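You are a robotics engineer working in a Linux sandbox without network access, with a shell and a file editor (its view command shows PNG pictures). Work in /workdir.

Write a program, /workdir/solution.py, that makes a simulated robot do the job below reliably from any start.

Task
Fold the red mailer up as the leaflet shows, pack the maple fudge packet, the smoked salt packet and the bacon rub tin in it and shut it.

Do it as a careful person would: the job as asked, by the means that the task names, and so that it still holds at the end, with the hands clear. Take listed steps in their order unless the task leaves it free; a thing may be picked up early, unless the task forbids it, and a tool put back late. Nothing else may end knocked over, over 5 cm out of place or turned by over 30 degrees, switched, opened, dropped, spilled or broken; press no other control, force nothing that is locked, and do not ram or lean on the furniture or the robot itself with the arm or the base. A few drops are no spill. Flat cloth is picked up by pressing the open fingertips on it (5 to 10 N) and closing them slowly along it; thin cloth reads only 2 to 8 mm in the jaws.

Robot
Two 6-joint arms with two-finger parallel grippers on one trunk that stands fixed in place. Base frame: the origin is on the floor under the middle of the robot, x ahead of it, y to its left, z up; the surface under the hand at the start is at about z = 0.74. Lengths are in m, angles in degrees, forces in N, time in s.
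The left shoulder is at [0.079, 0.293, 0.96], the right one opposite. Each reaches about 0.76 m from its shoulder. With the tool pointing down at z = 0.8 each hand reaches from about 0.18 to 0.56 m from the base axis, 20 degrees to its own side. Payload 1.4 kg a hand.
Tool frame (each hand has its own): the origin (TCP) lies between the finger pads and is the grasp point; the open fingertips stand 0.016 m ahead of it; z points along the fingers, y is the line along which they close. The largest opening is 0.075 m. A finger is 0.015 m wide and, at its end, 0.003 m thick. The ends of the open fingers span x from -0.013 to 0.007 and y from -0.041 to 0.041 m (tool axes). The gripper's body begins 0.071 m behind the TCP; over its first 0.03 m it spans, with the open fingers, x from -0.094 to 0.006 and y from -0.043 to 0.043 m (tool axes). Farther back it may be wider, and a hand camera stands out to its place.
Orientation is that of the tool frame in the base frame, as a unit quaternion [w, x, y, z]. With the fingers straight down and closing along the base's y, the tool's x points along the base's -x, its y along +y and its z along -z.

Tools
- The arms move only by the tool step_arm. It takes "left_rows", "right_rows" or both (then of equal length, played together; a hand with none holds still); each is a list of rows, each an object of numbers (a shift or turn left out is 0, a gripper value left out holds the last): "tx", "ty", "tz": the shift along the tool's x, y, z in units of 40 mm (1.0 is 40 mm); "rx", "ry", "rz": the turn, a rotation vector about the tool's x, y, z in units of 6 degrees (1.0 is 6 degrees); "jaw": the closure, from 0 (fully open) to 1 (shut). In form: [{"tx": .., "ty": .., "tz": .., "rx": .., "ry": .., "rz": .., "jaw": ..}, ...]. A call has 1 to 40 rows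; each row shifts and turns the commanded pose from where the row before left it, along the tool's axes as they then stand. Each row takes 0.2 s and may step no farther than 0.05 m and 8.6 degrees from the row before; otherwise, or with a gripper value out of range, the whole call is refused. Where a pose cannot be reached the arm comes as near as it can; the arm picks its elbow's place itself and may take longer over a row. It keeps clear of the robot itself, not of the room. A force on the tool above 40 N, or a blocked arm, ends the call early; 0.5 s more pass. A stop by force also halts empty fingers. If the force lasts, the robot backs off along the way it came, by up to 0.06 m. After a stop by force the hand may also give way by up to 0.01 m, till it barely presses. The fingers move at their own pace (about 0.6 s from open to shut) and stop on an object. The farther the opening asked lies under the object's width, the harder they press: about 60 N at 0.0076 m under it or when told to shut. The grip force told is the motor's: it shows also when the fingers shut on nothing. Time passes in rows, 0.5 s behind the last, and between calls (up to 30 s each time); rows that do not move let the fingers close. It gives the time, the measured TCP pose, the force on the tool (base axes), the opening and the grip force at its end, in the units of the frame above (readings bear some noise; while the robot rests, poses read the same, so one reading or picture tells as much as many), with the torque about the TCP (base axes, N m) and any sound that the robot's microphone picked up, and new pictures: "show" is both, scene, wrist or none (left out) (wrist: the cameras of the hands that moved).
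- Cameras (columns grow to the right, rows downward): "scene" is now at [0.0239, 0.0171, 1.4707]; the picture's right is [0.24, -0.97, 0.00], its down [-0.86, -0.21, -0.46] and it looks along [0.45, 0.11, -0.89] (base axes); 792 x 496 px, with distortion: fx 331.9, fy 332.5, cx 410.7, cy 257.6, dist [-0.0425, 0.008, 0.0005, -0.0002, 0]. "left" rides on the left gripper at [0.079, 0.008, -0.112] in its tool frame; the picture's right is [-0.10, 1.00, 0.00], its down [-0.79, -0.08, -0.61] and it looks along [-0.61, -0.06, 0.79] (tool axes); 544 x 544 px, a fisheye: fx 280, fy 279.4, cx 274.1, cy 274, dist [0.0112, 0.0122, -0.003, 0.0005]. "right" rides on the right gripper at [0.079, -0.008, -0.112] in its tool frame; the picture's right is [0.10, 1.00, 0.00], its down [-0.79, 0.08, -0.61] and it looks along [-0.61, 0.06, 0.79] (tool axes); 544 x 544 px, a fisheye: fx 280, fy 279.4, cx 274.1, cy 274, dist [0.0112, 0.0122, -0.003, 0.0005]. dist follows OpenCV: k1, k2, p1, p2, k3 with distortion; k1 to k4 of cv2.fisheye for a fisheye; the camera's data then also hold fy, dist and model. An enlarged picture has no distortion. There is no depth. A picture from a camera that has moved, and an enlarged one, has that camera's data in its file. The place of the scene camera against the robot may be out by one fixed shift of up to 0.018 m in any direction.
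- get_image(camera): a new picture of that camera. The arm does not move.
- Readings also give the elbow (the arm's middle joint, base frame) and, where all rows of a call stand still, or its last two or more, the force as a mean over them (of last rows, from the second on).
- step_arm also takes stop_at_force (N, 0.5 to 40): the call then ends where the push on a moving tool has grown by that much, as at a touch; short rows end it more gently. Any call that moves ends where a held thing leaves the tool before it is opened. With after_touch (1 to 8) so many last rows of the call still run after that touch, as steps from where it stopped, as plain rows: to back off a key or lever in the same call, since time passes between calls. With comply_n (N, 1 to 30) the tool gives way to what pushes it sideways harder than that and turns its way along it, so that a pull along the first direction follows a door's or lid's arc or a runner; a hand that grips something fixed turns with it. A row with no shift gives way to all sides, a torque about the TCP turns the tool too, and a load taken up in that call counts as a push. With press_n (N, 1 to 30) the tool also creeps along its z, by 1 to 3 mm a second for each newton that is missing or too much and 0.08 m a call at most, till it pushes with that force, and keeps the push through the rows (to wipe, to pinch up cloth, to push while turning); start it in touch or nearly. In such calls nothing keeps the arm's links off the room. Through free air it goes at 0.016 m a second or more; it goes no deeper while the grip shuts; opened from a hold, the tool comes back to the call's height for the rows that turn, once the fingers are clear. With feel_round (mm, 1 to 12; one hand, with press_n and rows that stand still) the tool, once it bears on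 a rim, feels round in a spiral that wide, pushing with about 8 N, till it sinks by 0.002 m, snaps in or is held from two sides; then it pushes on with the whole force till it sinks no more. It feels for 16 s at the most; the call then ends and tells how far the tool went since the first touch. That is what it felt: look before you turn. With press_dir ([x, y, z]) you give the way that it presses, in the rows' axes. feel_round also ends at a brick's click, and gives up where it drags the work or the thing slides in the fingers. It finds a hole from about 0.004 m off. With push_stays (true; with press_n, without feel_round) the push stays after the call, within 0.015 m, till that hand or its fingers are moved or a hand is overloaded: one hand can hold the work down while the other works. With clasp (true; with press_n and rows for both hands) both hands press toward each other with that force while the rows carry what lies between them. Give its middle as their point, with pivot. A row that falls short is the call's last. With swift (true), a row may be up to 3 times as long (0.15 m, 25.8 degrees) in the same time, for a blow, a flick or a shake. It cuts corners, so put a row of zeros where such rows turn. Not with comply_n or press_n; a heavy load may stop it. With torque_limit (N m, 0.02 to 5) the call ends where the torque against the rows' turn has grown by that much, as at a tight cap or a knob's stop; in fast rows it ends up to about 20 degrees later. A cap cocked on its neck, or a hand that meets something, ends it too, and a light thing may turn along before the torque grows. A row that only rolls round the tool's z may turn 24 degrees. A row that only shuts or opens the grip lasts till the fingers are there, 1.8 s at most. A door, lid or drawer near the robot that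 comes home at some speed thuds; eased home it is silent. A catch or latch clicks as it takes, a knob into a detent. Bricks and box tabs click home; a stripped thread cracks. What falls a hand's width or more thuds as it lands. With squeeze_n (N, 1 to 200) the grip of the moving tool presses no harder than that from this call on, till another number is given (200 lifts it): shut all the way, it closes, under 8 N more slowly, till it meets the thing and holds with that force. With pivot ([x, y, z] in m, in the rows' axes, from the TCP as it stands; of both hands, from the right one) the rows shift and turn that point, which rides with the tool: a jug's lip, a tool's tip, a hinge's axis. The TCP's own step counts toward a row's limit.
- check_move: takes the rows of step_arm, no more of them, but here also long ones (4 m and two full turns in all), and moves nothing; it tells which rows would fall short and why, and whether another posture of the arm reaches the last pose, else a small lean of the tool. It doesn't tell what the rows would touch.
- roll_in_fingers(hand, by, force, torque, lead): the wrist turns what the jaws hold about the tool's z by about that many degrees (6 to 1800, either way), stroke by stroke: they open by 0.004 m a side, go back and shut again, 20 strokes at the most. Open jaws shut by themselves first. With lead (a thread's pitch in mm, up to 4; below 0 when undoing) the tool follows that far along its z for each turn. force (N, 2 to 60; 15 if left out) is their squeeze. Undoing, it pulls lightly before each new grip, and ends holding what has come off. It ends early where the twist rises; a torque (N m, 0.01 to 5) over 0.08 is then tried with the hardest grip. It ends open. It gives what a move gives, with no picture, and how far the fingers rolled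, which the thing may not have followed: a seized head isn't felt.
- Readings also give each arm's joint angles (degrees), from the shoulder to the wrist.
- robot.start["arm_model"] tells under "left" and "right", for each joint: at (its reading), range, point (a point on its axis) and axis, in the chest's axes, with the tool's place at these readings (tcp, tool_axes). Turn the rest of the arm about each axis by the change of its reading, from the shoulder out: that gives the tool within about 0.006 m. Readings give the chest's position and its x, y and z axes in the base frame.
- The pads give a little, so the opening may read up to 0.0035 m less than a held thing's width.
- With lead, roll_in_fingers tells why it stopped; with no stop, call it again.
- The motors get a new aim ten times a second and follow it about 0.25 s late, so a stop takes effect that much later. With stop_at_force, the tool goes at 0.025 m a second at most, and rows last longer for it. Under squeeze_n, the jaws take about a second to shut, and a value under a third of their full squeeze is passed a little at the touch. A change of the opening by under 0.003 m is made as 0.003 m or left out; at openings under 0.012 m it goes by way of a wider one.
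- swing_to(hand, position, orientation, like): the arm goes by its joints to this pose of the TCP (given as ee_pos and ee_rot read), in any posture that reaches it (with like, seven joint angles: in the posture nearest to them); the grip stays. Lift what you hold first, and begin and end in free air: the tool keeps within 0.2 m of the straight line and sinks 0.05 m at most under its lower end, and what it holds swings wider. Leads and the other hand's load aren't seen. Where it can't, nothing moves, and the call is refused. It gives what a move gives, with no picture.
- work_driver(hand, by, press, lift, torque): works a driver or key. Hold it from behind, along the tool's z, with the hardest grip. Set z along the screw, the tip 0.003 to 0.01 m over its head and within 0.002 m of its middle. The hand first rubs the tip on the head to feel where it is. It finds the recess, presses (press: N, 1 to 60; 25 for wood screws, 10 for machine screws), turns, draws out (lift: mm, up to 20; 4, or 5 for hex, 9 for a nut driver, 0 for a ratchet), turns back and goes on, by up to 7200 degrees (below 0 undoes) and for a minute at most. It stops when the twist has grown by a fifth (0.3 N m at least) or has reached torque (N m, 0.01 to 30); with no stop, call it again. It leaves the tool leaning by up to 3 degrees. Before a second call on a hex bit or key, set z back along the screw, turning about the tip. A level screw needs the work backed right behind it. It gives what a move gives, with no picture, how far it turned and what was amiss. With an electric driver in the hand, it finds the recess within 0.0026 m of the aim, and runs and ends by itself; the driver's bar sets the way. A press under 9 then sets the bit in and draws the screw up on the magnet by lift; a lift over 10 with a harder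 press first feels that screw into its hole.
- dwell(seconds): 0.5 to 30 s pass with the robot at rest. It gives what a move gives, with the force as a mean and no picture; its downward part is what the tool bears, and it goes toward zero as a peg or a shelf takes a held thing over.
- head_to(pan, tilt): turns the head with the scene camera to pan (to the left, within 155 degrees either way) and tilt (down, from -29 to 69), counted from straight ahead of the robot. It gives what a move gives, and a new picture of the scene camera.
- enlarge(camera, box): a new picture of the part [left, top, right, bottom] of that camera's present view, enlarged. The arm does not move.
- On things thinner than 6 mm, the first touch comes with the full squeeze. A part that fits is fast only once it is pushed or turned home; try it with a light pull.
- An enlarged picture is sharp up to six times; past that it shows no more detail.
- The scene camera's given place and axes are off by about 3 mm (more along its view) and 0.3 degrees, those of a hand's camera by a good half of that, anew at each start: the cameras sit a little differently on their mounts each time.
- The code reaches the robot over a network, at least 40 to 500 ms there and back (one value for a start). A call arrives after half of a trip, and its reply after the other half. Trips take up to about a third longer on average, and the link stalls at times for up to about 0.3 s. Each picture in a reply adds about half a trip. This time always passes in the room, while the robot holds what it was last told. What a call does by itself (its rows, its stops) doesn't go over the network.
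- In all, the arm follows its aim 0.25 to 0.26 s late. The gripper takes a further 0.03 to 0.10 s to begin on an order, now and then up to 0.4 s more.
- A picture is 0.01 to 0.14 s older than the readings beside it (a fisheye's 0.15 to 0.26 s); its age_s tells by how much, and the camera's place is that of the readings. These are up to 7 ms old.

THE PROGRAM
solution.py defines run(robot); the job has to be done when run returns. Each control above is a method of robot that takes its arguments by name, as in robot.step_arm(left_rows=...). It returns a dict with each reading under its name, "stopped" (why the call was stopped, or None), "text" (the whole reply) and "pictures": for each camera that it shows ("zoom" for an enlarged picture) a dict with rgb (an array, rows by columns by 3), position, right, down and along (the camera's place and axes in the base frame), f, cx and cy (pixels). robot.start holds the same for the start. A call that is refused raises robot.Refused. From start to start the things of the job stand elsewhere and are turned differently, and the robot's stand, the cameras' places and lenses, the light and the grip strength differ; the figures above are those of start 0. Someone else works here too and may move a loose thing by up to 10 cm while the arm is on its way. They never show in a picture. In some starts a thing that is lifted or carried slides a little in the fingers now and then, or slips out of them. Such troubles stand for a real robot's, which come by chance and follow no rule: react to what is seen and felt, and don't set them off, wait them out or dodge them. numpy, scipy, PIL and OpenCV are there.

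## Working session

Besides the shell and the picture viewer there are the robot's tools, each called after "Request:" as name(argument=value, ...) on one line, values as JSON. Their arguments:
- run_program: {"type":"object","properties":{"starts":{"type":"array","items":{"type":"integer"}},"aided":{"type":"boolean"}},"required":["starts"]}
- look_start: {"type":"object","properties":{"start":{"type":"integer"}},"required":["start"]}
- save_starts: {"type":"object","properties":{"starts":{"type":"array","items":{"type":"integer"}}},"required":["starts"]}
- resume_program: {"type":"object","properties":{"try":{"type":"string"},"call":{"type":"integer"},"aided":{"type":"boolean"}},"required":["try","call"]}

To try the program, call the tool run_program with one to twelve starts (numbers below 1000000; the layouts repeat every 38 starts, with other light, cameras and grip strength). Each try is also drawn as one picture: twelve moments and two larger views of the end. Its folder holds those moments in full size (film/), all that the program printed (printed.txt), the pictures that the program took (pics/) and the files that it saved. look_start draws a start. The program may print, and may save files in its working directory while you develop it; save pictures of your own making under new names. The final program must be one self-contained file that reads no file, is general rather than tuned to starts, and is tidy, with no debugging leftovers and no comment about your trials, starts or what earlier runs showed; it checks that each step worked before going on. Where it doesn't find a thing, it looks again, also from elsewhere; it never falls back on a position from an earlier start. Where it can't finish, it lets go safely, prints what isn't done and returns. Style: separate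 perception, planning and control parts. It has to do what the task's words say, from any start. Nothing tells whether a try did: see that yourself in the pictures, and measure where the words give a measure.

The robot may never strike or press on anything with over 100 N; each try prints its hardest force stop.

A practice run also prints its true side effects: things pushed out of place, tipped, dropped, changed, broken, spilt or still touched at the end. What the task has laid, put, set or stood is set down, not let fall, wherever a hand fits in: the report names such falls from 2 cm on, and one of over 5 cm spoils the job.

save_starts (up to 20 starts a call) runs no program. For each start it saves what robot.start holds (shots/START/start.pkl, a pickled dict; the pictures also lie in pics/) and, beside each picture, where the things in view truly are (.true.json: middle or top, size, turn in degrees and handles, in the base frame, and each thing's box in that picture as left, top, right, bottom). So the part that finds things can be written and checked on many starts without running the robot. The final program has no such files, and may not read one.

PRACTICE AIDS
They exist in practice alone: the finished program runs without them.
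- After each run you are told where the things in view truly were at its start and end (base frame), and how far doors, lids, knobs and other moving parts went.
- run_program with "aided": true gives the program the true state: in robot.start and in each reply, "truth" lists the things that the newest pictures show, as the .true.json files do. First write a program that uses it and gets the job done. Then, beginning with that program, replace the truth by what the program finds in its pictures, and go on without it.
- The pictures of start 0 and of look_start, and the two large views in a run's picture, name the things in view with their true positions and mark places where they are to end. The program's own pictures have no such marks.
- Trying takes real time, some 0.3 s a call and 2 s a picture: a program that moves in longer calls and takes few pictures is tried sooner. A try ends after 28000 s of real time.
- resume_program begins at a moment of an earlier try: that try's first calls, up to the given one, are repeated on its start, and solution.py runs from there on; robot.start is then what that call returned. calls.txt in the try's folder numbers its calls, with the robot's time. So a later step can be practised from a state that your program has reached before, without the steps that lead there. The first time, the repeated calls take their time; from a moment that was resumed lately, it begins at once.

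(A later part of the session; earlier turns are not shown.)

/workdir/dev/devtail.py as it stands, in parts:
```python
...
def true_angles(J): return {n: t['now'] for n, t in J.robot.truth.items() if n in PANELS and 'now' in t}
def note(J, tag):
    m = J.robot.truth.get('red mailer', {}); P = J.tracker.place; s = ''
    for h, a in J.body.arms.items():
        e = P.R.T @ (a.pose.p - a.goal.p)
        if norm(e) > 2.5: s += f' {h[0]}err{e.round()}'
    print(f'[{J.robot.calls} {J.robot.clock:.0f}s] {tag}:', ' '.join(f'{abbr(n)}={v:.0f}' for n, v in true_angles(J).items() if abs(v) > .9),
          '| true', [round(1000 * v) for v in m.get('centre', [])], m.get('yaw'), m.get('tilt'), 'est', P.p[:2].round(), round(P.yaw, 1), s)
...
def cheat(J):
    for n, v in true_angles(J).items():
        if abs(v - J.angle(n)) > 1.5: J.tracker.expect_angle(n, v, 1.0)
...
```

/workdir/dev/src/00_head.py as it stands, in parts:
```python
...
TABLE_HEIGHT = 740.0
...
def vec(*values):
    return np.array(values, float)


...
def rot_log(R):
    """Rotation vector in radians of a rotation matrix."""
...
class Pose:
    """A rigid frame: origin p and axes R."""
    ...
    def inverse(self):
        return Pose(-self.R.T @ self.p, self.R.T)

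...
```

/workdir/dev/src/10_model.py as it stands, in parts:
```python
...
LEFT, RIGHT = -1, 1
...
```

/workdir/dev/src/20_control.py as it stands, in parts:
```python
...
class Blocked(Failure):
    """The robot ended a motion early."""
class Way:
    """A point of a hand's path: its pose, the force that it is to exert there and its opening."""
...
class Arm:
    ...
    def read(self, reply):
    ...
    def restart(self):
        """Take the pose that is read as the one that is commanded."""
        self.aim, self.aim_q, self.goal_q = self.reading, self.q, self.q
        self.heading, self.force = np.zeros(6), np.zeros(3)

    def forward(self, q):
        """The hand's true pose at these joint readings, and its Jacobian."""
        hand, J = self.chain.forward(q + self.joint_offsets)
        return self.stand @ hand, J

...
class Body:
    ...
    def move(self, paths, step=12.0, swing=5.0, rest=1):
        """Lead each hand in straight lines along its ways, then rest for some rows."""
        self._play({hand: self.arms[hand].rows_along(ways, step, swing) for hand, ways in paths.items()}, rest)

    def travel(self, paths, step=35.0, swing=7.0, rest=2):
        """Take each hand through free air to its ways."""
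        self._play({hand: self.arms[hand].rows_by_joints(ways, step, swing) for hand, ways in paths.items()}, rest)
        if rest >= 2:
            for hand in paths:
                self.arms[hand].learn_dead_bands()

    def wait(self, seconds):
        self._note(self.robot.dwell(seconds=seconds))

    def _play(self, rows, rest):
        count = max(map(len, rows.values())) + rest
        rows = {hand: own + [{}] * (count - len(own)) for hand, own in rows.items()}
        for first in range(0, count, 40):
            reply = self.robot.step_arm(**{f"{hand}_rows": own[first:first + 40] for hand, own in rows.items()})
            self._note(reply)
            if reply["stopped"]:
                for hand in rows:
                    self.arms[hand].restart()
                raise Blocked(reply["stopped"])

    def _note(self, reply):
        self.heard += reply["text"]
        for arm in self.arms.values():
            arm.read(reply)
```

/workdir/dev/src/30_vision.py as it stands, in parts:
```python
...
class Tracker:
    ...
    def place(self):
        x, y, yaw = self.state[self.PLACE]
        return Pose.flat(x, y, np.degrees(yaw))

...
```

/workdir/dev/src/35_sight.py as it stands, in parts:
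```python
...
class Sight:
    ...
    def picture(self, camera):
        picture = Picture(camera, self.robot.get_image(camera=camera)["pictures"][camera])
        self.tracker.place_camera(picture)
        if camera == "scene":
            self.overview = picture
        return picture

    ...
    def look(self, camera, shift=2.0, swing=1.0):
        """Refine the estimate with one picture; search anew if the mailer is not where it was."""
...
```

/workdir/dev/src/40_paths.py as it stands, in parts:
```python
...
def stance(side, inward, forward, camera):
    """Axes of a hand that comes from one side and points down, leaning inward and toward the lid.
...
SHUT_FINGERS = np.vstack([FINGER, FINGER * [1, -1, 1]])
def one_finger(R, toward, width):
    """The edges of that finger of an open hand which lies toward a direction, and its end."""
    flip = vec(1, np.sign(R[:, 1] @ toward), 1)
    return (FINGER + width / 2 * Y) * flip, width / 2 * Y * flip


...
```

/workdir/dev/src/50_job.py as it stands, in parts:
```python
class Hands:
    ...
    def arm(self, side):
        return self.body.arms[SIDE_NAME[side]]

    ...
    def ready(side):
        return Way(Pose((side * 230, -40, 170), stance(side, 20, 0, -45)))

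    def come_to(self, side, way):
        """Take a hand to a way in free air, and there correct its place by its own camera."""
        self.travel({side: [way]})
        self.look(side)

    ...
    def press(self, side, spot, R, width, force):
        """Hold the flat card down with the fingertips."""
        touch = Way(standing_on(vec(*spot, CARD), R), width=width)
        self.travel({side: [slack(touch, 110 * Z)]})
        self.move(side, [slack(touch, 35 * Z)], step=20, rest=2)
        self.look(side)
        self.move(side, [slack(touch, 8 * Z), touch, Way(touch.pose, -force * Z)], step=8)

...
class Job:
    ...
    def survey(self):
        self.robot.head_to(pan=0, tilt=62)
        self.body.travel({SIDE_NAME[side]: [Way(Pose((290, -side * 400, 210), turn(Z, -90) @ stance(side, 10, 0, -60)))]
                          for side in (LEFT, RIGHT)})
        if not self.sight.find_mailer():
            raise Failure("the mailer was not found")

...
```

```bash
cd /workdir/dev; cat src/40_paths.py src/50_job.py devtail.py stages.py build.sh base.py x1.py
```

```text
# ==========================================================================================
# Planning: paths of the hands in the mailer's frame
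# ==========================================================================================

def stance(side, inward, forward, camera):
    """Axes of a hand that comes from one side and points down, leaning inward and toward the lid.

    The bearing of its camera is counted from straight outward toward the lid.
    """
    z = unit(vec(-side * tan(inward), tan(forward), -1))
    x = vec(side * cos(camera), sin(camera), 0)
    x = unit(x - Z * (x @ z) / z[2])
    return np.stack([x, cross(z, x), z], 1)


def finger_edges():
    """Points on the long edges of one finger, whose inner face lies at y = 0."""
    back = np.arange(0, 61, 2.0)
    slant, thickness = np.interp(back, [0, 27, 60], [-5.5, -28, -56]), np.interp(back, [0, 27, 60], [3, 7, 19])
    return np.vstack([np.c_[x + 0 * back, y + 0 * back, -back] for x in (6.5, slant) for y in (0, thickness)])


FINGER = finger_edges()
SHUT_FINGERS = np.vstack([FINGER, FINGER * [1, -1, 1]])


def one_finger(R, toward, width):
    """The edges of that finger of an open hand which lies toward a direction, and its end."""
    flip = vec(1, np.sign(R[:, 1] @ toward), 1)
    return (FINGER + width / 2 * Y) * flip, width / 2 * Y * flip


def standing_on(point, R):
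    """The pose in which the lowest corner of the fingers' ends touches the height of a point."""
    return Pose(point - Z * (SHUT_FINGERS @ R[2]).min(), R)


def push(name, angles, spot, R, sense=1, finger=(SHUT_FINGERS, np.zeros(3)), crease=None):
    """The way in which a fingertip bears on a spot of a panel and bends a crease.

    With sense 1 the finger is on the panel's outer face and folds it up, with -1 on its inner face.
    """
    motions, (edges, end) = fold(angles), finger
    motion, crease = motions[name], crease or name
    spot = vec(*spot, CARD / 2)
    local = (edges - end) @ R.T @ motion.R + spot
    depth = (sense * (local[inside_outline(local, PANELS[name].outline), 2] - CARD / 2)).max() + CARD / 2
    normal = sense * motion.R[:, 2]
    lever = (spot - PANELS[crease].hinge) @ PANELS[crease].outward
    return Way(Pose(motion(spot) - depth * normal - R @ end, R), normal * PANELS[crease].torque / lever)


def steps(first, last, size):
    """Values from first to last, at most `size` apart."""
    return np.linspace(first, last, int(abs(last - first) / size + 0.999) + 1)


def between(keys, at):
    """Interpolates in a table that maps numbers to tuples."""
    return [float(np.interp(at, list(keys), column)) for column in zip(*keys.values())]


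def slack(way, shift=(0, 0, 0), width=None):
    """The same way without its force, and shifted."""
    return Way(way.pose.shifted(np.asarray(shift, float)), width=way.width if width is None else width)


class Hands:
    """Moves the hands in the mailer's frame, and holds the mailer with one of them."""

    def __init__(self, robot):
        self.body = Body(robot)
        self.sight = Sight(robot, self.body.arms)
        self.tracker = self.sight.tracker

    def arm(self, side):
        return self.body.arms[SIDE_NAME[side]]

    def _in_world(self, paths):
        place = self.tracker.place
        return {SIDE_NAME[side]: [Way(place @ way.pose, place.R @ way.force, way.width) for way in ways]
                for side, ways in paths.items()}

    def move(self, side, ways, **pace):
        self.body.move(self._in_world({side: ways}), **pace)

    def travel(self, paths):
        self.body.travel(self._in_world(paths))

    def goal(self, side):
        """Where a hand was sent last."""
        return Way(self.tracker.place.inverse() @ self.arm(side).goal)

    def look(self, side, shift=2.0, swing=1.0):
        self.sight.look(SIDE_NAME[side], shift, swing)

    @staticmethod
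    def ready(side):
        return Way(Pose((side * 230, -40, 170), stance(side, 20, 0, -45)))

    def come_to(self, side, way):
        """Take a hand to a way in free air, and there correct its place by its own camera."""
        self.travel({side: [way]})
        self.look(side)

    def withdraw(self, side, *shifts, width=None):
        """Ease off, leave along these shifts and go to the side."""
        here = self.goal(side)
        ways = [slack(here, width=width)] + [slack(here, shift) for shift in np.cumsum(shifts, 0)]
        self.move(side, ways, step=16, rest=0)
        self.travel({side: [self.ready(side)]})

    def press(self, side, spot, R, width, force):
        """Hold the flat card down with the fingertips."""
        touch = Way(standing_on(vec(*spot, CARD), R), width=width)
        self.travel({side: [slack(touch, 110 * Z)]})
        self.move(side, [slack(touch, 35 * Z)], step=20, rest=2)
        self.look(side)
        self.move(side, [slack(touch, 8 * Z), touch, Way(touch.pose, -force * Z)], step=8)

    def pinch_front_wall(self, side):
        """Take the front wall between the fingers."""
        lean = self.tracker.angles["front wall"] - 90
        R = turn(-X, lean) @ stance(side, 35, 0, 0)
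        grip = Way(Pose(fold(self.tracker.angles)["front wall"](vec(side * 40, -97, CARD / 2)), R), width=44)
        self.come_to(side, slack(grip, 75 * Z + side * 20 * X))
        self.move(side, [slack(grip, 35 * Z), grip], rest=2)
        self.move(side, [slack(grip, width=0)], rest=4)
        return self.arm(side).width

    def bear_down(self, side, force):
        self.move(side, [Way(self.goal(side).pose, -force * Z)])

    def let_go(self, side):
        """Open the fingers on a wall and withdraw."""
        self.move(side, [self.goal(side)], rest=0)
        self.move(side, [slack(self.goal(side), width=40)], rest=1)
        self.withdraw(side, 45 * Z, 40 * Z + side * 40 * X)


class Job:
    def __init__(self, robot):
        self.robot, self.hands = robot, Hands(robot)
        self.body, self.sight, self.tracker = self.hands.body, self.hands.sight, self.hands.tracker

    def angle(self, crease):
        return self.tracker.angles[crease]

    def survey(self):
        self.robot.head_to(pan=0, tilt=62)
        self.body.travel({SIDE_NAME[side]: [Way(Pose((290, -side * 400, 210), turn(Z, -90) @ stance(side, 10, 0, -60)))]
                          for side in (LEFT, RIGHT)})
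        if not self.sight.find_mailer():
            raise Failure("the mailer was not found")

    def drag(self, goal):
        """Slide the flat blank to a place, with the open fingers pressed on its bottom."""
        hands, tracker = self.hands, self.tracker
        place = tracker.place
        side = RIGHT if place.p[1] + goal.p[1] < 0 else LEFT
        swing = wrap(goal.yaw - place.yaw)
        shoulder = hands.arm(side).chain.points[0]
        camera = bearing(shoulder - (place.p + goal.p) / 2) - swing / 2 - place.yaw
        R = turn(Z, camera) @ stance(RIGHT, 10, 0, 0)
        hands.press(side, (0, 0), R, OPEN, 10)
        first, held = tracker.place, hands.goal(side).pose
        twist = first.twist_to(goal)
        drag = 4 * twist[:3] / max(norm(twist[:3]), 15)
        self.body.move({SIDE_NAME[side]: [Way(first.nudged(twist * share) @ held, drag - 10 * Z)
                                          for share in steps(0, 1, 0.1)]}, step=10, swing=3, rest=2)
        tracker.expect_place(goal, 10, 4)
        hands.withdraw(side, 40 * Z, 60 * Z)
        self.sight.look("scene")

    def lift_front_wall(self):
        """Raise the flat front wall by its edge, with the friction of a finger's inner face."""
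        hands, panel, width = self.hands, PANELS["front wall"], 40.0
        R = stance(RIGHT, 5, 9, 0)
        end = R @ one_finger(R, -Y, width)[1]

        def at_edge(angle, gap, preload, lift):
            motion = fold({"front wall": angle})["front wall"]
            edge = motion(vec(32, -119 - gap, 0)) + Z * np.interp(angle, [0, 30, 90], [1, -2, -10])
            return Way(Pose(edge - end, R), motion.R @ vec(0, preload, lift), width)

        first = self.angle("front wall")
        hands.come_to(RIGHT, slack(at_edge(first, 10, 0, 0), 40 * Z))
        hands.move(RIGHT, [slack(at_edge(first, 7, 0, 0), 8 * Z), at_edge(first, 6, 0, 0), at_edge(first, 5, 0, -4),
                           at_edge(first, 0, 5, -3), at_edge(first, 0, 12, -3), at_edge(first, 0, 12, -1)], step=5)
        lift = panel.torque / 62.5
        ways = [at_edge(angle, 0, min(12, lift / tan(angle)), lift * min(1, (angle - first) / 10))
                for angle in np.r_[steps(first + 2, 30, 2), steps(35, 95, 6)]]
        hands.move(RIGHT, ways, step=8)

    def sweep(self, side, name, spot, stances, last, hold, crease=None, sense=1, lead=12, come=(0, 0, 50)):
        """Bend a crease to an angle with the shut fingers, and hold it there for some seconds."""
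        crease = crease or name

        def way(angle):
            R = stance(side, *between(stances, angle))
            return push(name, {**self.tracker.angles, crease: angle}, spot, R, sense, crease=crease)

        first = self.angle(crease)
        begin = slack(way(first), -lead * unit(way(first).force), width=0)
        self.hands.come_to(side, slack(begin, come))
        self.hands.move(side, [begin] + [way(angle) for angle in steps(first, last, 7)], step=9, rest=2)
        self.note("pushed")
        self.body.wait(hold)
        self.note("held")
        return way

    def bend_front_wall(self, last):
        way = self.sweep(RIGHT, "front wall", (42, -108), {45: (20, 20, 0), 100: (25, 10, 0), 150: (30, 0, 0)},
                         last, 8, come=(0, -10, 50))
        self.hands.move(RIGHT, [slack(way(angle)) for angle in steps(last, 70, 15)], step=16, rest=0)
        self.hands.withdraw(RIGHT, 50 * Z)


# ---------------------------------------------------------------- development harness
import os, sys, pickle, time, re, traceback
np.set_printoptions(precision=1, suppress=True, linewidth=200)
def variant(): return int(re.search(r'start(\d+)', os.path.basename(os.getcwd())).group(1)) // 38
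def abbr(n): return ''.join(w[0] for w in n.split())
class Proxy:
    def __init__(s, robot):
        s._r, s.start, s.Refused, s.calls, s.truth, s.clock = robot, robot.start, robot.Refused, 0, {}, 0
        s._see(robot.start)
    def _see(s, r):
        s.clock = r.get('clock', s.clock)
        for t in r.get('truth', []): s.truth[t['name'].replace('red mailer ', '')] = t
    def __getattr__(s, n):
        f = getattr(s._r, n)
        def g(**kw):
            s.calls += 1; r = f(**kw); s._see(r)
            for l in r['text'].split('\n'):
                if re.search('sound|heard|leant|click|thud', l): print('   TEXT', s.calls, l[:200])
            if r.get('stopped'): print('   STOPPED', s.calls, r['stopped'])
            if n in ('get_image', 'enlarge') and JOB:
                J = JOB[0]
                pickle.dump(dict(camera=kw['camera'], data=list(r['pictures'].values())[0], state=state_of(J), truth=dict(s.truth)), open(f'p{s.calls:03d}.pkl', 'wb'))
            return r
        return g
JOB = []
def state_of(J):
    o = dict(state=J.tracker.state.copy(), cover=J.tracker.cover.copy(), arms={}, calls=J.robot.calls, extra=getattr(J, 'memory', {}))
    for h, a in J.body.arms.items():
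        o['arms'][h] = {k: ((v.p, v.R) if isinstance(v, Pose) else v) for k, v in vars(a).items() if k != 'chain'}
    return o
def set_state(J, o):
    J.tracker.state, J.tracker.cover, J.robot.calls, J.memory = o['state'], o['cover'], o['calls'], o['extra']
    for h, a in J.body.arms.items():
        for k, v in o['arms'][h].items(): setattr(a, k, Pose(*v) if isinstance(v, tuple) else v)
def true_angles(J): return {n: t['now'] for n, t in J.robot.truth.items() if n in PANELS and 'now' in t}
def note(J, tag):
    m = J.robot.truth.get('red mailer', {}); P = J.tracker.place; s = ''
    for h, a in J.body.arms.items():
        e = P.R.T @ (a.pose.p - a.goal.p)
        if norm(e) > 2.5: s += f' {h[0]}err{e.round()}'
    print(f'[{J.robot.calls} {J.robot.clock:.0f}s] {tag}:', ' '.join(f'{abbr(n)}={v:.0f}' for n, v in true_angles(J).items() if abs(v) > .9),
          '| true', [round(1000 * v) for v in m.get('centre', [])], m.get('yaw'), m.get('tilt'), 'est', P.p[:2].round(), round(P.yaw, 1), s)
Job.note = note
def cheat(J):
    for n, v in true_angles(J).items():
        if abs(v - J.angle(n)) > 1.5: J.tracker.expect_angle(n, v, 1.0)
_fit = Tracker.fit
def fit(s, p):
    t = time.process_time(); r = _fit(s, p)
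    if r < .7: print('   fit', JOB[0].robot.calls, p.camera, round(r, 2))
    return r
Tracker.fit = fit
_solve = Arm.solve
def solve(s, pose, q=None):
    q, m = _solve(s, pose, q)
    if m > 3: print('   MISS', s.name, round(m), pose.p.round(), np.degrees(q).round())
    return q, m
Arm.solve = solve
def checkpoint(J, name):
    pickle.dump(dict(state_of(J), start={k: v for k, v in J.first.items() if k != 'pictures'}, overview=J.sight.overview.data, truth=J.robot.truth), open(f'c_{name}.pkl', 'wb'))
    print('=== checkpoint', name, 'call', J.robot.calls)
def run(robot):
    sys.stdout = open('log.txt', 'w', buffering=1)
    robot = Proxy(robot); stages = list(STAGES)
    if RESUME:
        o = pickle.load(open(f'/workdir/runs/{RESUME[0]}/c_{RESUME[1]}.pkl', 'rb')); robot.start = o['start']; robot.truth = o['truth']
    J = Job(robot); J.first = robot.start; JOB.append(J)
    if RESUME:
        set_state(J, o); J.sight.overview = Picture('scene', o['overview'])
        stages = stages[[f.__name__ for f in stages].index(RESUME[1]) + 1:]
    try:
        for f in stages:
            f(J); checkpoint(J, f.__name__)
            if f.__name__ == STOP: break
    except Exception: traceback.print_exc(file=sys.stdout)
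    note(J, 'end')
def seen(J, tag):
    cheat(J); J.sight.look('scene', 4, 2); J.note(tag)
def s_place(J):
    J.survey(); J.note('found'); goal = Pose.flat(370, 0, -90)
    for _ in range(3):
        t = J.tracker.place.twist_to(goal)
        if norm(t[:3]) < 12 and abs(t[5]) < .06: break
        J.drag(goal); J.note('dragged')
    J.hands.travel({s: [J.hands.ready(s)] for s in (LEFT, RIGHT)}); J.hands.look(LEFT); J.hands.look(RIGHT)
def s_lift(J):
    J.hands.press(LEFT, (-5, 12), stance(LEFT, 40, -15, -70), 0, 25); J.note('holding')
    for _ in range(3):
        J.lift_front_wall(); J.note('lifted')
        J.hands.withdraw(RIGHT, 30 * Z - 10 * Y, 30 * Z - 10 * Y); seen(J, 'rest')
        if J.angle('front wall') > 30: break
def s_front(J):
    J.bend_front_wall(143); seen(J, 'front')
    J.hands.withdraw(LEFT, 40 * Z, 60 * Z); seen(J, 'front')
STAGES = [s_place, s_lift, s_front]
#!/bin/bash
# build.sh [RUN STAGE|- ] [STOP] : development build
cd /workdir/dev
{ cat src/*.py; cat devtail.py ${STAGEFILE:-stages.py}
if [ -n "$1" ] && [ "$1" != - ]; then echo "RESUME=('$1','$2')"; grep "checkpoint $2 " ../runs/$1/log.txt >&2; else echo RESUME=None; fi; echo "STOP='$3'"; } > ../solution.py
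python -m py_compile ../solution.py
import pickle,glob
for f in ('00_head','10_model','20_control'): exec(open(f'/workdir/dev/src/{f}.py').read())
exec(open('/workdir/dev/geom.py').read())
np.set_printoptions(precision=1,suppress=True,linewidth=200)
START=pickle.load(open('/workdir/shots/17/start.pkl','rb'));ARMS={h:Arm(h,START) for h in HANDS}
def pointing(lx,ly,cam):
    z=unit([np.tan(np.radians(lx)),np.tan(np.radians(ly)),-1]);x=vec(cos(cam),sin(cam),0);x=unit(x-Z*(x@z)/z[2]);return np.stack([x,cross(z,x),z],1)
def ev(title,xc,angles,yc=0,yaw=-90,pic=None,**hands):
    box=Pose.flat(xc,yc,yaw);qs={};ws={};s=title+': '
    for h,(p,R,w) in hands.items():
        qs[h],m=ARMS[h].solve(box@Pose(p,R));ws[h]=w;s+=f'{h[0]} {np.degrees(qs[h]).round().astype(int)}'+(f' MISS {m:.0f} ' if m>1 else ' ')
    o=clear(ARMS,qs,ws,box,angles);print(s,' '.join(f'{k}={v:.0f}' for k,v in o.items() if v<(100 if k=='hands' else 12)))
    if pic is not None: pic.append(draw(ARMS,qs,ws,box,angles,title))
def save(pic,cols=2):
    while len(pic)%cols: pic.append(pic[0]*0)
    cv2.imwrite('/workdir/view/a.png',np.vstack([np.hstack(pic[i:i+cols]) for i in range(0,len(pic),cols)]))
for f in sorted(glob.glob('/workdir/dev/src/3*.py')): exec(open(f).read())
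import json
def truth_of(n):
    o={}
    for f in glob.glob(f'/workdir/shots/{n}/pics/*.true.json'):
        j=json.load(open(f))
        for t in (j if isinstance(j,list) else j['things']): o[t['name']]=t
    return o
def overlay(tr,pic):
    e=Edges(pic,tr.panel_places(),tr.spheres());o=pic.data['rgb'][...,::-1].copy()
    if len(e.points):
        off,f=e.find(pic,np.full(len(e.points),3.))
        for p,g,r in zip(e.pixels,f,e.on_red): cv2.circle(o,tuple(p.round().astype(int).tolist()),1,((255,255,0) if r else (0,255,0)) if g else (255,0,0),-1)
    return o
def s_x(J):
    J.survey(); H=J.hands
    for side,spot,R,F,d in ((RIGHT,(40,20),stance(RIGHT,5,0,-45),6,vec(0,-1,0)),(RIGHT,(40,20),stance(RIGHT,5,0,-45),14,vec(1,0,0)),(RIGHT,(40,20),stance(RIGHT,25,0,-45),10,vec(-1,0,0)),(RIGHT,(190,0),stance(RIGHT,5,0,-45),8,vec(0,1,0))):
        H.press(side,spot,R,0,F); g=H.goal(side).pose; p0=H.arm(side).pose.p; m0=vec(*J.robot.truth['red mailer']['centre'])*1000
        print('F',F,'sensed',H.arm(side).sensed_force)
        for s in (15,30,45,60):
            H.move(side,[Way(g.shifted(d*s),-F*Z)],step=8)
            m=J.robot.truth['red mailer'];print(s,'hand',H.arm(side).pose.p-p0,'blank',vec(*m['centre'])*1000-m0,m['yaw'],'sensed',H.arm(side).sensed_force)
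        for f in (F*.6,F*.3,0):
            H.move(side,[Way(g.shifted(d*s),-f*Z)],step=8)
            m=J.robot.truth['red mailer'];print(' f',round(f),'hand',H.arm(side).pose.p-p0,'blank',vec(*m['centre'])*1000-m0,m['yaw'],'sensed',H.arm(side).sensed_force)
        H.withdraw(side,40*Z,60*Z); J.sight.find_mailer()
STAGES=[s_x]
```

View /workdir/start0/pics/000_scene.png

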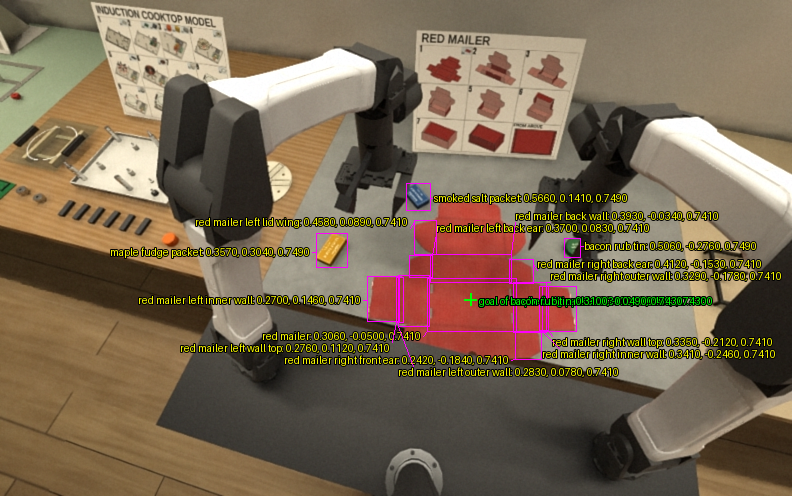

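```bash
cd /workdir; cat runs/019_start34/log.txt; cat dev/geom.py dev/opt.py; ls dev/old; cat runs/016_start1/log.txt | head -40
```

```text
F 6 sensed [ 6.4  4.7 11.8]
15 hand [-0.   0.2  1.2] blank [0. 0. 0.] -76.0 sensed [10.8  5.9  4.2]
30 hand [-4.8 -0.5  1.2] blank [-2.  0.  0.] -76.0 sensed [11.2  3.8  3.8]
45 hand [-17.6  -3.7   1.2] blank [-8. -2.  0.] -76.0 sensed [10.   4.5  3.6]
60 hand [-31.   -6.8   1.2] blank [-14.  -3.   0.] -76.0 sensed [10.   4.7  4. ]
 f 4 hand [-32.8  -7.6   1.5] blank [-15.  -4.   0.] -77.0 sensed [8.  3.4 0.7]
 f 2 hand [-39.8 -11.4   1.5] blank [-16.  -4.   0.] -77.0 sensed [9.  5.2 0.2]
 f 0 hand [-46.6 -15.7   2.1] blank [-16.  -4.   0.] -77.0 sensed [ 4.1  1.6 -1.9]
F 14 sensed [ 0.   1.2 20.1]
15 hand [ 1.8 -1.1  0.6] blank [0. 0. 0.] -77.0 sensed [ 5.3  7.1 12.1]
30 hand [ 2.1 -2.1  1.1] blank [0. 0. 0.] -77.0 sensed [ 4.   9.6 12. ]
45 hand [ 2.7 -2.9  1.3] blank [0. 0. 0.] -77.0 sensed [ 3.8 10.5 12.5]
60 hand [  7.2 -11.5   1.4] blank [ 3. -6.  0.] -76.0 sensed [ 1.5  8.9 11.1]
 f 8 hand [ 11.4 -19.1   2. ] blank [  5. -10.   1.] -76.0 sensed [0.  5.6 6.5]
 f 4 hand [ 17.1 -31.    2.3] blank [  8. -17.   0.] -76.0 sensed [3.9 5.2 1.4]
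 f 0 hand [ 23.  -45.9   2.6] blank [  9. -21.   0.] -76.0 sensed [6.3 4.6 0.4]
F 10 sensed [ 1.3  0.1 12.9]
15 hand [0.  1.7 0.1] blank [0. 0. 0.] -76.0 sensed [-6.5 -5.6 14. ]
30 hand [-0.3  2.8  0.1] blank [0. 0. 0.] -76.0 sensed [-8.4 -9.  14.6]
45 hand [-0.7  3.5 -0.1] blank [0. 0. 0.] -76.0 sensed [ -6.6 -12.3  15.8]
60 hand [-1.1 11.2 -0.4] blank [0. 4. 0.] -76.0 sensed [ -5.4 -11.7  15.8]
 f 6 hand [-1.  17.4  0.5] blank [-1.  8.  0.] -76.0 sensed [-2.8 -8.6 11.2]
 f 3 hand [-2.5 32.9  1.5] blank [-1. 17.  1.] -76.0 sensed [-5.6 -7.8  7. ]
 f 0 hand [-4.5 54.6  2.6] blank [-2. 21.  0.] -76.0 sensed [-7.  -4.5  3.1]
F 8 sensed [-0.8  0.6 13.4]
15 hand [ 0.9  0.1 -0.2] blank [0. 0. 0.] -76.0 sensed [-11.5  -2.4  11. ]
30 hand [ 1.2 -0.4  0.2] blank [0. 0. 0.] -76.0 sensed [-13.   -3.   10.4]
45 hand [4.1 0.3 0.3] blank [2. 0. 0.] -76.0 sensed [-15.7  -3.9  10.3]
60 hand [19.   4.2  0.2] blank [9. 2. 0.] -74.0 sensed [-18.2  -3.3  10.9]
 f 5 hand [20.9  4.5  0.7] blank [9. 2. 0.] -74.0 sensed [-13.   -2.3   7.8]
 f 2 hand [29.5  6.8  1.1] blank [13.  2.  0.] -73.0 sensed [-8.9 -2.6  6.4]
 f 0 hand [34.4  7.6  1.4] blank [15.  3.  0.] -73.0 sensed [-8.4 -2.3  4.2]
   MISS right 14 [ 536. -187.   88.] [ 16.  71.  25.  86.  86. -44.]
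   MISS right 4 [ 536. -187.  103.] [ 16.  74.  15.  86.  86. -44.]
=== checkpoint s_x call 64
[64 88s] end:  | true [436, -14, 742] -72.0 0 est [449. -13.] -72.0 
# offline clearance tool; exec'd after the source parts
from scipy.spatial import cKDTree, ConvexHull
def hull_pts(V,ds=5):
    V=np.array(V,float);h=ConvexHull(V);o=[]
    for a,b,c in V[h.simplices]:
        n=int(max(norm(b-a),norm(c-a),norm(c-b))/ds)+1
        i,j=np.mgrid[0:n+1,0:n+1];m=i+j<=n;o.append(a+np.outer(i[m]/n,b-a)+np.outer(j[m]/n,c-a))
    P=np.vstack(o);return P[np.unique((P/ (ds*.7)).round().astype(int),axis=0,return_index=True)[1]]
def boxv(x,y,z): return [(a,b,c) for a in x for b in y for c in z]
_lv=[(0,-5.5,3),(-27,-28,7),(-60,-56,19),(-84,-92,25)]
_FV=[[(x,y,z) for z,x0,t in _lv[i:i+2] for x in (x0,6.5) for y in (0,t)] for i in range(3)]
_F=np.vstack([hull_pts(v,3 if i==0 else 5) for i,v in enumerate(_FV)])
_cyl=[(-44+30*cos(a),30*sin(a),z) for a in range(0,360,30) for z in (-116,-216)]
_BV=[boxv((-94,6),(-43,43),(-116,-87)),_cyl,boxv((-14,76),(-10,10),(-143,-133)),boxv((74,104),(-16,16),(-155,-124))]
_B=np.vstack([hull_pts(v,7) for v in _BV])
def hand_cloud(T,w):
    return T(np.vstack([(_F+[0,w/2,0])*[1,s,1] for s in(1,-1)])),T(_B)
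def sph(c,r,n=150):
    i=np.arange(n)+.5;p=np.arccos(1-2*i/n);t=np.pi*(1+5**.5)*i;return c+r*np.c_[np.cos(t)*np.sin(p),np.sin(t)*np.sin(p),np.cos(p)]
def arm_cloud(ch,q):
    T,P,A=ch.links(q);o=[]
    for a,b,r in ((P[1],P[2],40),(P[2],P[3],36),(P[3],P[4],36),(P[4],P[5],34)):
        for s in np.linspace(0,1,int(norm(b-a)/20)+2): o.append(sph(a+(b-a)*s,r,60))
    return np.vstack(o)
def panel_dist(P,name,M):
    L=M.inverse()(P);O=PANELS[name].outline[:,:2];a=O;b=np.roll(O,-1,0);d=b-a
    t=np.clip(((L[:,None,:2]-a)*d).sum(2)/(d*d).sum(1),0,1);e=np.linalg.norm(L[:,None,:2]-a-t[...,None]*d,axis=2).min(1)
    ins=(((a[:,1]>L[:,None,1])!=(b[:,1]>L[:,None,1]))&(L[:,None,0]<a[:,0]+(L[:,None,1]-a[:,1])*d[:,0]/(d[:,1]+1e-9))).sum(1)%2==1
    return np.hypot(e*~ins,L[:,2]-1.3)-1.3
def short(n): return ''.join(w[0] for w in n.split()) if ' ' in n else n
def clear(arms,qs,ws,box,angles,tipfree=22):
    """returns dict of clearances"""
    o={};cl={};M=fold(angles)
    for h,q in qs.items():
        ch=arms[h].chain;T=ch.forward(q)[0];F,B=hand_cloud(T,ws[h]);A=arm_cloud(ch,q);cl[h]=np.vstack([F,B,A])
        far=np.vstack([F[T.inverse()(F)[:,2]<-tipfree],B,A]);o[h[0]+':table']=far[:,2].min()
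        near=far[(far[:,2]<260)&(np.abs(far[:,:2]-box.p[:2]).max(1)<330)]
        for n in PANELS:
            Mn=box@M[n];c=Mn(PANELS[n].outline);m=((near>c.min(0)-25)&(near<c.max(0)+25)).all(1)
            if m.any(): o[h[0]+':'+short(n)]=panel_dist(near[m],n,Mn).min()
        o[h[0]+':lim']=np.degrees(np.minimum(q-ch.limits[:,0],ch.limits[:,1]-q)).min()
    if len(cl)==2: o['hands']=cKDTree(cl['left']).query(cl['right'],distance_upper_bound=150)[0].min()
    return o
def draw(arms,qs,ws,box,angles,title='',views=((-25,35),(90,5)),size=330,scale=.62):
    M=fold(angles);ims=[]
    for az,el in views:
        f=vec(cos(el)*cos(az),cos(el)*sin(az),-sin(el));r=unit(cross(f,Z));d=cross(f,r);c=box.p+[0,0,110]
        pr=lambda P:np.c_[(P-c)@r*scale+size/2,(P-c)@d*scale+size/2];items=[]
        for n,p in PANELS.items():
            P=(box@M[n])(p.outline);k=.55+.45*abs((box@M[n]).R[:,2]@unit(vec(-.4,.3,.8)));items.append(((P@f).mean()+(300 if P[:,2].max()<4 else 0),pr(P),(50*k,50*k,230*k)))
        for h,q in qs.items():
            ch=arms[h].chain;T,Pj,_=ch.links(q);col=(150,90,40) if h=='left' else (40,130,60)
            for V in [(np.array(v)+[0,ws[h]/2,0])*[1,s,1] for v in _FV for s in(1,-1)]+_BV:
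                P=T(V);items.append(((P@f).mean(),cv2.convexHull(pr(P).astype('f4'))[:,0],col))
            for i in(2,3,4):
                P=np.vstack([sph(Pj[i],35,40),sph(Pj[i+1],35,40)]);items.append(((P@f).mean(),cv2.convexHull(pr(P).astype('f4'))[:,0],tuple(x+70 for x in col)))
        im=np.full((size,size,3),235,np.uint8)
        for _,u,col in sorted(items,key=lambda t:-t[0]):
            u=u.round().astype(np.int32);cv2.fillPoly(im,[u],col);cv2.polylines(im,[u],True,(0,0,0))
        ims.append(im)
    im=np.hstack(ims);cv2.putText(im,title,(3,14),0,.5,(0,0,0));return im
exec(open('/workdir/dev/base.py').read())
import itertools
def score(p,R,w,angles,pushed,holder,xcs=(330,400),hand='right'):
    worst=(99,'')
    for xc in xcs:
        box=Pose.flat(xc,0,-90);q,m=ARMS[hand].solve(box@Pose(p,R))
        if m>1: return (-20-m,'miss')
        qs={hand:q};ws={hand:w};oth='left' if hand=='right' else 'right'
        if holder: qs[oth]=ARMS[oth].solve(box@Pose(*holder[:2]))[0];ws[oth]=holder[2]
        o=clear(ARMS,qs,ws,box,angles,tipfree=12)
        for k,v in o.items():
            if k=='hands': v=(v-12)*.7
            elif k[0]!=hand[0]: continue
            elif k[2:] in pushed: v=v*4+14
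            elif k[2:]=='lim': v=v*1.5
            worst=min(worst,(v,k))
        worst=min(worst,((np.degrees(q[2])-20)*.7,'straight'),((np.degrees(q[4])-15),'sing'))
    return worst
def search(title,keys,LX,LY,CAM,top=5,w=0,**kw):
    """keys: list of (p,angles,pushed,holder); one stance for all keys"""
    res=[]
    for s in itertools.product(LX,LY,CAM):
        R=pointing(*s);worst=(99,'')
        for i,(p,A,pu,h) in enumerate(keys):
            v,k=score(p(R) if callable(p) else p,R,w,A,pu,h,**kw);worst=min(worst,(v,f'{i}{k}'))
            if len(res)>=top and worst[0]<res[top-1][0]: break
        res.append((worst[0],s,worst[1]));res.sort(key=lambda t:-t[0])
    print(title,' | '.join(f'{s} {v:.0f} {k}' for v,s,k in res[:top]),flush=True)
def on(name,A,x,y,back=6): return fold(A)[name](vec(x,y,1.3-back))
head_m.py
[4 5s] found:  | true [360, 38, 741] -75.0 0 est [363.  38.] -75.2 
   fit 12 scene 0.07
[14 22s] dragged:  | true [359, 29, 742] -75.0 0 est [368.  28.] -74.7  rerr[-2. -3.  1.]
   fit 22 scene 0.05
[24 38s] dragged:  | true [358, 26, 742] -74.0 0 est [368.  25.] -74.6  rerr[-2. -4.  1.]
   fit 32 scene 0.05
[34 55s] dragged:  | true [358, 24, 742] -75.0 0 est [368.  23.] -74.6  rerr[-2. -4.  1.]
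=== checkpoint s_place call 37
[41 67s] holding:  | true [358, 24, 741] -75.0 0 est [369.  20.] -75.4  lerr[-9. -3. -6.] rerr[-2. -1. -3.]
[45 80s] lifted:  | true [358, 24, 741] -74.0 0 est [367.  20.] -76.3  lerr[-8. -3. -6.] rerr[-10.  39.  15.]
[48 84s] rest:  | true [358, 24, 741] -74.0 0 est [368.  20.] -74.7  lerr[-8. -3. -6.]
[52 97s] lifted: fw=101 | true [359, 24, 741] -74.0 0 est [367.  21.] -75.7  lerr[-8. -3. -6.] rerr[1. 7. 5.]
[55 101s] rest: fw=50 | true [359, 24, 741] -74.0 0 est [368.  20.] -74.8  lerr[-8. -3. -6.] rerr[3. 0. 0.]
=== checkpoint s_lift call 55
[58 110s] pushed: fw=51 | true [359, 24, 741] -74.0 0 est [368.  21.] -75.4  lerr[-8. -3. -6.] rerr[ 5. 22. -5.]
[59 118s] held: fw=51 | true [359, 24, 741] -74.0 0 est [368.  21.] -75.4  lerr[-8. -3. -6.] rerr[ 5. 23. -5.]
[63 125s] front: fw=50 | true [359, 24, 741] -74.0 0 est [368.  20.] -74.8  lerr[-7. -3. -5.]
[66 130s] front: fw=50 | true [359, 24, 741] -74.0 0 est [368.  20.] -74.8 
=== checkpoint s_front call 66
[66 130s] end: fw=50 | true [359, 24, 741] -74.0 0 est [368.  20.] -74.8 
```

```bash
cd /workdir; head -c 3500 runs/018_start22/log.txt; echo; echo ----; head -c 2500 runs/017_start22/log.txt
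```

```text
=== checkpoint s_x call 264
[264 5s] end:  | true [] None None est [437.  44.] -103.5  rerr[ 0. -3.  1.]

----
[35 68s] holding:  | true [402, 12, 741] -101.0 0 est [388.  11.] -100.7  lerr[ -4.  -4. -10.]
hover 8 {'stopped': None, 'text': 'right hand would fall short: row 7, 8 (row 7: the arm would meet the other arm; short by 0.015 m and 2.0 degrees; another posture of the arm reaches the last pose)', 'right hand would fall short': 'row 7, 8 (row 7: the arm would meet the other arm; short by 0.015 m and 2.0 degrees; another posture of the arm reaches the last pose)', 'truth': [{'name': 'red mailer', 'centre': [0.402, 0.012, 0.741], 'size': [0.196, 0.113, 0.003], 'yaw': -101.0, 'tilt': 0, 'foot_top_z': [0.74, 0.743]}, {'name': 'maple fudge packet', 'centre': [0.291, 0.266, 0.749], 'size': [0.078, 0.04, 0.018], 'yaw': 17.0, 'tilt': 0, 'foot_top_z': [0.74, 0.758]}, {'name': 'red mailer inside', 'top': [0.406, 0.011, 0.743], 'size': [0.152, 0.086], 'yaw': -101.0}, {'name': 'smoked salt packet', 'centre': [0.39, 0.316, 0.749], 'size': [0.066, 0.04, 0.018], 'yaw': -140.0, 'tilt': 0, 'foot_top_z': [0.74, 0.758]}, {'name': 'bacon rub tin', 'centre': [0.286, -0.276, 0.749], 'size': [0.049, 0.049, 0.018], 'yaw': 146.0, 'tilt': 0, 'foot_top_z': [0.74, 0.758]}, {'name': 'red mailer back wall', 'centre': [0.489, -0.005, 0.741], 'moves': 'turns', 'axis': [-0.19, -0.98, 0.0], 'pivot': [0.458, 0.001, 0.741], 'now': 0.0, 'shut_open': [90.0, 0.0]}, {'name': 'red mailer front wall', 'centre': [0.316, 0.029, 0.742], 'moves': 'turns', 'axis': [0.19, 0.98, 0.0], 'pivot': [0.347, 0.023, 0.741], 'now': 0.2, 'shut_open': [90.0, 0.0]}, {'name': 'red mailer left outer wall', 'centre': [0.428, 0.14, 0.741], 'moves': 'turns', 'axis': [0.98, -0.19, 0.0], 'pivot': [0.422, 0.109, 0.741],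 'now': 0.0, 'shut_open': [90.0, 0.0]}, {'name': 'red mailer left back ear', 'centre': [0.511, 0.113, 0.742], 'handles': [[0.511, 0.133, 0.742]], 'moves': 'turns', 'axis': [0.98, -0.19, 0.0], 'pivot': [0.508, 0.088, 0.741], 'now': 0.1, 'shut_open': [90.0, 0.0]}, {'name': 'red mailer left front ear', 'centre': [0.341, 0.147, 0.742], 'handles': [[0.348, 0.165, 0.742]], 'moves': 'turns', 'axis': [0.98, -0.19, 0.0], 'pivot': [0.334, 0.122, 0.742], 'now': 0.0, 'shut_open': [90.0, 0.0]}, {'name': 'red mailer right outer wall', 'centre': [0.377, -0.115, 0.742], 'moves': 'turns', 'axis': [-0.98, 0.19, 0.0], 'pivot': [0.383, -0.084, 0.741], 'now': 0.1, 'shut_open': [90.0, 0.0]}, {'name': 'red mailer left wall top', 'centre': [0.434, 0.174, 0.741], 'moves': 'turns', 'axis': [0.98, -0.19, 0.0], 'pivot': [0.434, 0.17, 0.741
```

```bash
cd /workdir/dev; python - <<'E'
import re
p='src/20_control.py';s=open(p).read()
s=s.replace('''            if reply["stopped"]:
                for hand in rows:
                    self.arms[hand].restart()
                raise Blocked(reply["stopped"])
''','''            if reply["stopped"]:
                for hand in rows:
                    self.arms[hand].restart()
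                raise Blocked(reply["stopped"])
            for hand in rows:
                if f"{hand} hand out of reach" in reply["text"]:
                    self.arms[hand].fell_short()
                    raise Blocked(f"the {hand} hand fell short")
''')
s=s.replace('''    def forward(self, q):
        """The hand's true pose''','''    def fell_short(self):
        """The robot has changed the command: reckon it from where the joints have got to."""
        self.goal_q, self.force = self.q, np.zeros(3)
        self.aim_q = self.q + self.heading * self.DEAD_BAND
        self.aim = self.chain.forward(self.aim_q)[0]

    def forward(self, q):
        """The hand's true pose''')
open(p,'w').write(s)
E
cat > x1.py <<'E'
def s_hold(J):
    J.survey(); H=J.hands
    H.travel({s: [H.ready(s)] for s in (LEFT, RIGHT)}); H.look(LEFT); H.look(RIGHT); J.sight.look('scene')
    a=H.arm(RIGHT); p0=a.reading.p; tool=a.aim@Pose(-16*Z); q=Rotation.from_matrix(tool.R).as_quat()
    r=J.robot.swing_to(hand='right',position=list((tool.p+TABLE_HEIGHT*Z)/1000),orientation=[q[3],q[0],q[1],q[2]]); J.body._note(r)
    print('swing moved',a.reading.p-p0,'aim-read',a.aim.p-a.reading.p, r['text'][:150].replace('\n','|'))
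    H.press(LEFT, (-15, 12), stance(LEFT, 40, -10, -70), 0, 25); J.note('holding')
def s_x(J):
    H=J.hands; a=H.arm(RIGHT)
    for kind,th,N,fast in (('pad',9,12,0),('pad',20,12,0),('pad',20,12,1),('shut',22,12,0),('edge',5,12,0),('pad',20,8,1),('pad',20,17,1)):
        R=stance(RIGHT,22,th,90 if kind=='edge' else 0); w=40. if kind=='pad' else 0.
        edges=one_finger(R,-Y,w)[0] if kind=='pad' else SHUT_FINGERS
        P=edges@R.T; low=P[:,2].min(); near=P[P[:,2]<low+2.6]; tip=near[near[:,1].argmax()].copy(); tip[2]=low
        def at(gap,z,N,L): return Way(Pose(vec(35,-119-gap,z)-tip,R),vec(0,N,L),w)
        def log(t):
            p=(J.tracker.place.inverse()@a.pose); e=p(R.T@tip)-vec(35,-119,0)
            print(f'  {t}: tip',e,'dR',np.degrees(rot_log(p.R@R.T)),'fw',true_angles(J)['front wall'],'F',J.tracker.place.R.T@a.sensed_force)
        print(kind,th,N,fast); cheat(J)
        H.come_to(RIGHT,at(10,40,0,0))
        H.move(RIGHT,[at(7,8,0,0),at(6,0,0,0),at(5,0,0,-5)],step=5); log('down')
        H.move(RIGHT,[at(0,0,5,-4),at(-1,0,N,-3)],step=5); log('load'); J.sight.picture('right')
        if fast:
            H.move(RIGHT,[at(-1,6,N,3),at(-1,12,N,5)],step=6); log('up12')
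        else:
            for z,L in ((2,0),(5,2),(8,4),(12,5)):
                H.move(RIGHT,[at(-1,z,N,L)],step=2); log(f'up{z}')
        J.body.wait(3); log('wait')
        H.move(RIGHT,[at(0,2,N,0),at(0,2,0,0),at(12,6,0,0),at(15,40,0,0)],step=8); log('off')
STAGES=[s_hold,s_x]
E
STAGEFILE=x1.py ./build.sh - -
```

```text
(no output)
```

Request:
run_program(starts=[34], aided=true)

```text
start 34: the program ran to its end; ended at 28 s after 19 calls; force stops 0; side effects: gift box is still touched; gift box front is still touched; picture: runs/020_start34/film.png
truly, at the start (base frame, m): red mailer middle [0.429, -0.013, 0.741], turned -76.0 degrees; maple fudge packet middle [0.623, 0.214, 0.749], turned -144.0 degrees; red mailer inside top [0.433, -0.012, 0.743], turned -76.0 degrees; smoked salt packet middle [0.537, 0.332, 0.749], turned 117.0 degrees; bacon rub tin middle [0.362, -0.271, 0.749], turned -15.0 degrees; red mailer left front ear middle [0.315, 0.082, 0.741], turned to -0.0 degrees (shut 90.0, open 0.0); red mailer left inner wall middle [0.379, 0.18, 0.741], turned to 0.0 degrees (shut 90.0, open 0.0); red mailer left wall top middle [0.388, 0.147, 0.741], turned to 0.0 degrees (shut 90.0, open 0.0); red mailer left outer wall middle [0.396, 0.113, 0.741], turned to -0.0 degrees (shut 90.0, open 0.0); red mailer front wall middle [0.344, -0.035, 0.741], turned to 0.0 degrees (shut 90.0, open 0.0); red mailer right front ear middle [0.375, -0.151, 0.741], turned to -0.0 degrees (shut 90.0, open 0.0); red mailer left back ear middle [0.483, 0.125, 0.741], turned to 0.0 degrees (shut 90.0, open 0.0); red mailer right outer wall middle [0.461, -0.139, 0.741], turned to -0.0 degrees (shut 90.0, open 0.0); red mailer right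 wall top middle [0.47, -0.172, 0.741], turned to 0.0 degrees (shut 90.0, open 0.0); red mailer back wall middle [0.514, 0.009, 0.741], turned to -0.0 degrees (shut 90.0, open 0.0); red mailer left lid wing middle [0.57, 0.138, 0.741], turned to 0.0 degrees (shut 90.0, open 0.0)
truly, at the end (base frame, m): red mailer middle [0.429, -0.013, 0.741], turned -75.0 degrees; maple fudge packet middle [0.623, 0.214, 0.749], turned -144.0 degrees; red mailer inside top [0.433, -0.012, 0.743], turned -75.0 degrees; bacon rub tin middle [0.362, -0.271, 0.749], turned -15.0 degrees; red mailer front wall middle [0.344, -0.035, 0.742], turned to 0.1 degrees (shut 90.0, open 0.0); red mailer back wall middle [0.515, 0.01, 0.741], turned to 0.0 degrees (shut 90.0, open 0.0); red mailer right front ear middle [0.376, -0.151, 0.742], turned to 0.0 degrees (shut 90.0, open 0.0); red mailer left outer wall middle [0.396, 0.113, 0.742], turned to 0.1 degrees (shut 90.0, open 0.0); red mailer left back ear middle [0.483, 0.125, 0.742], turned to 0.0 degrees (shut 90.0, open 0.0); red mailer left front ear middle [0.315, 0.081, 0.742], turned to 0.0 degrees (shut 90.0, open 0.0); red mailer right outer wall middle [0.462, -0.139, 0.741], turned to 0.0 degrees (shut 90.0, open 0.0); red mailer left wall top middle [0.388, 0.147, 0.742], turned to -0.0 degrees (shut 90.0, open 0.0); red mailer right back ear middle [0.543, -0.107, 0.742], turned to 0.0 degrees (shut 90.0, open 0.0); red mailer right wall top middle [0.471, -0.172, 0.742], turned to -0.0 degrees (shut 90.0, open 0.0); red mailer lid middle [0.598, 0.031, 0.742], turned to -0.0 degrees (shut 90.0, open 0.0); red mailer left inner wall middle [0.379, 0.18, 0.742], turned to -0.0 degrees (shut 90.0, open 0.0)
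truly, parts that move: red mailer left front ear turns from 90 (shut) to 0 (open) degrees: -0 at the start, -0 to -0 on the way, 0 at the end; red mailer left inner wall turns from 90 (shut) to 0 (open) degrees: 0 at the start, 0 to 0 on the way, -0 at the end; red mailer left wall top turns from 90 (shut) to 0 (open) degrees: 0 at the start, 0 to 0 on the way, -0 at the end; red mailer left outer wall turns from 90 (shut) to 0 (open) degrees: -0 at the start, -0 to 0.1 on the way, 0.1 at the end; red mailer front wall turns from 90 (shut) to 0 (open) degrees: 0 at the start, 0 to 0.1 on the way, 0.1 at the end; red mailer right front ear turns from 90 (shut) to 0 (open) degrees: -0 at the start, -0 to -0 on the way, 0 at the end; red mailer left back ear turns from 90 (shut) to 0 (open) degrees: 0 at the start, 0 to 0 on the way, 0 at the end; red mailer right outer wall turns from 90 (shut) to 0 (open) degrees: -0 at the start, -0 to -0 on the way, 0 at the end
```

```bash
cd /workdir; cat runs/020_start34/log.txt
```

```text
swing moved [ 0.5 -0.6 -0. ] aim-read [-0.4  2.5 -3.1] clock: 10.8|left_ee_pos: [0.339, 0.1993, 0.923]|left_ee_rot: [0.082, 0.273, 0.947, -0.15]|left_contact_force: [0.5, 0.6, 2.5]|left_wrist_torque: [0.09
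[13 18s] holding:  | true [429, -13, 741] -76.0 0 est [441. -15.] -75.8  lerr[-5. -3. -8.] rerr[-3.  1. -3.]
=== checkpoint s_hold call 13
pad 9 12 0
  down: tip [  4.6 -11.6  -1. ] dR [-1.3 -0.7 -0.3] fw 0.0 F [ 3.  -6.   8.5]
  load: tip [ 4.8  3.  -0. ] dR [ 0.3 -1.  -0.5] fw 0.0 F [  2.5 -18.5   6.3]
   STOPPED 19 stopped in row 2 (right hand): the arm was blocked; the commanded pose is now the measured one
Traceback (most recent call last):
  File "solution.py", line 1144, in run
    f(J); checkpoint(J, f.__name__)
    ~^^^
  File "solution.py", line 1173, in s_x
    H.move(RIGHT,[at(-1,z,N,L)],step=2); log(f'up{z}')
    ~~~~~~^^^^^^^^^^^^^^^^^^^^^^^^^^^^^
  File "solution.py", line 938, in move
    self.body.move(self._in_world({side: ways}), **pace)
    ~~~~~~~~~~~~~~^^^^^^^^^^^^^^^^^^^^^^^^^^^^^^^^^^^^^^
  File "solution.py", line 432, in move
    self._play({hand: self.arms[hand].rows_along(ways, step, swing) for hand, ways in paths.items()}, rest)
    ~~~~~~~~~~^^^^^^^^^^^^^^^^^^^^^^^^^^^^^^^^^^^^^^^^^^^^^^^^^^^^^^^^^^^^^^^^^^^^^^^^^^^^^^^^^^^^^^^^^^^^^
  File "solution.py", line 453, in _play
    raise Blocked(reply["stopped"])
<run_path>.Blocked: stopped in row 2 (right hand): the arm was blocked; the commanded pose is now the measured one
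[19 28s] end:  | true [429, -13, 741] -75.0 0 est [440. -13.] -76.2  lerr[-1. -1. -2.]
```

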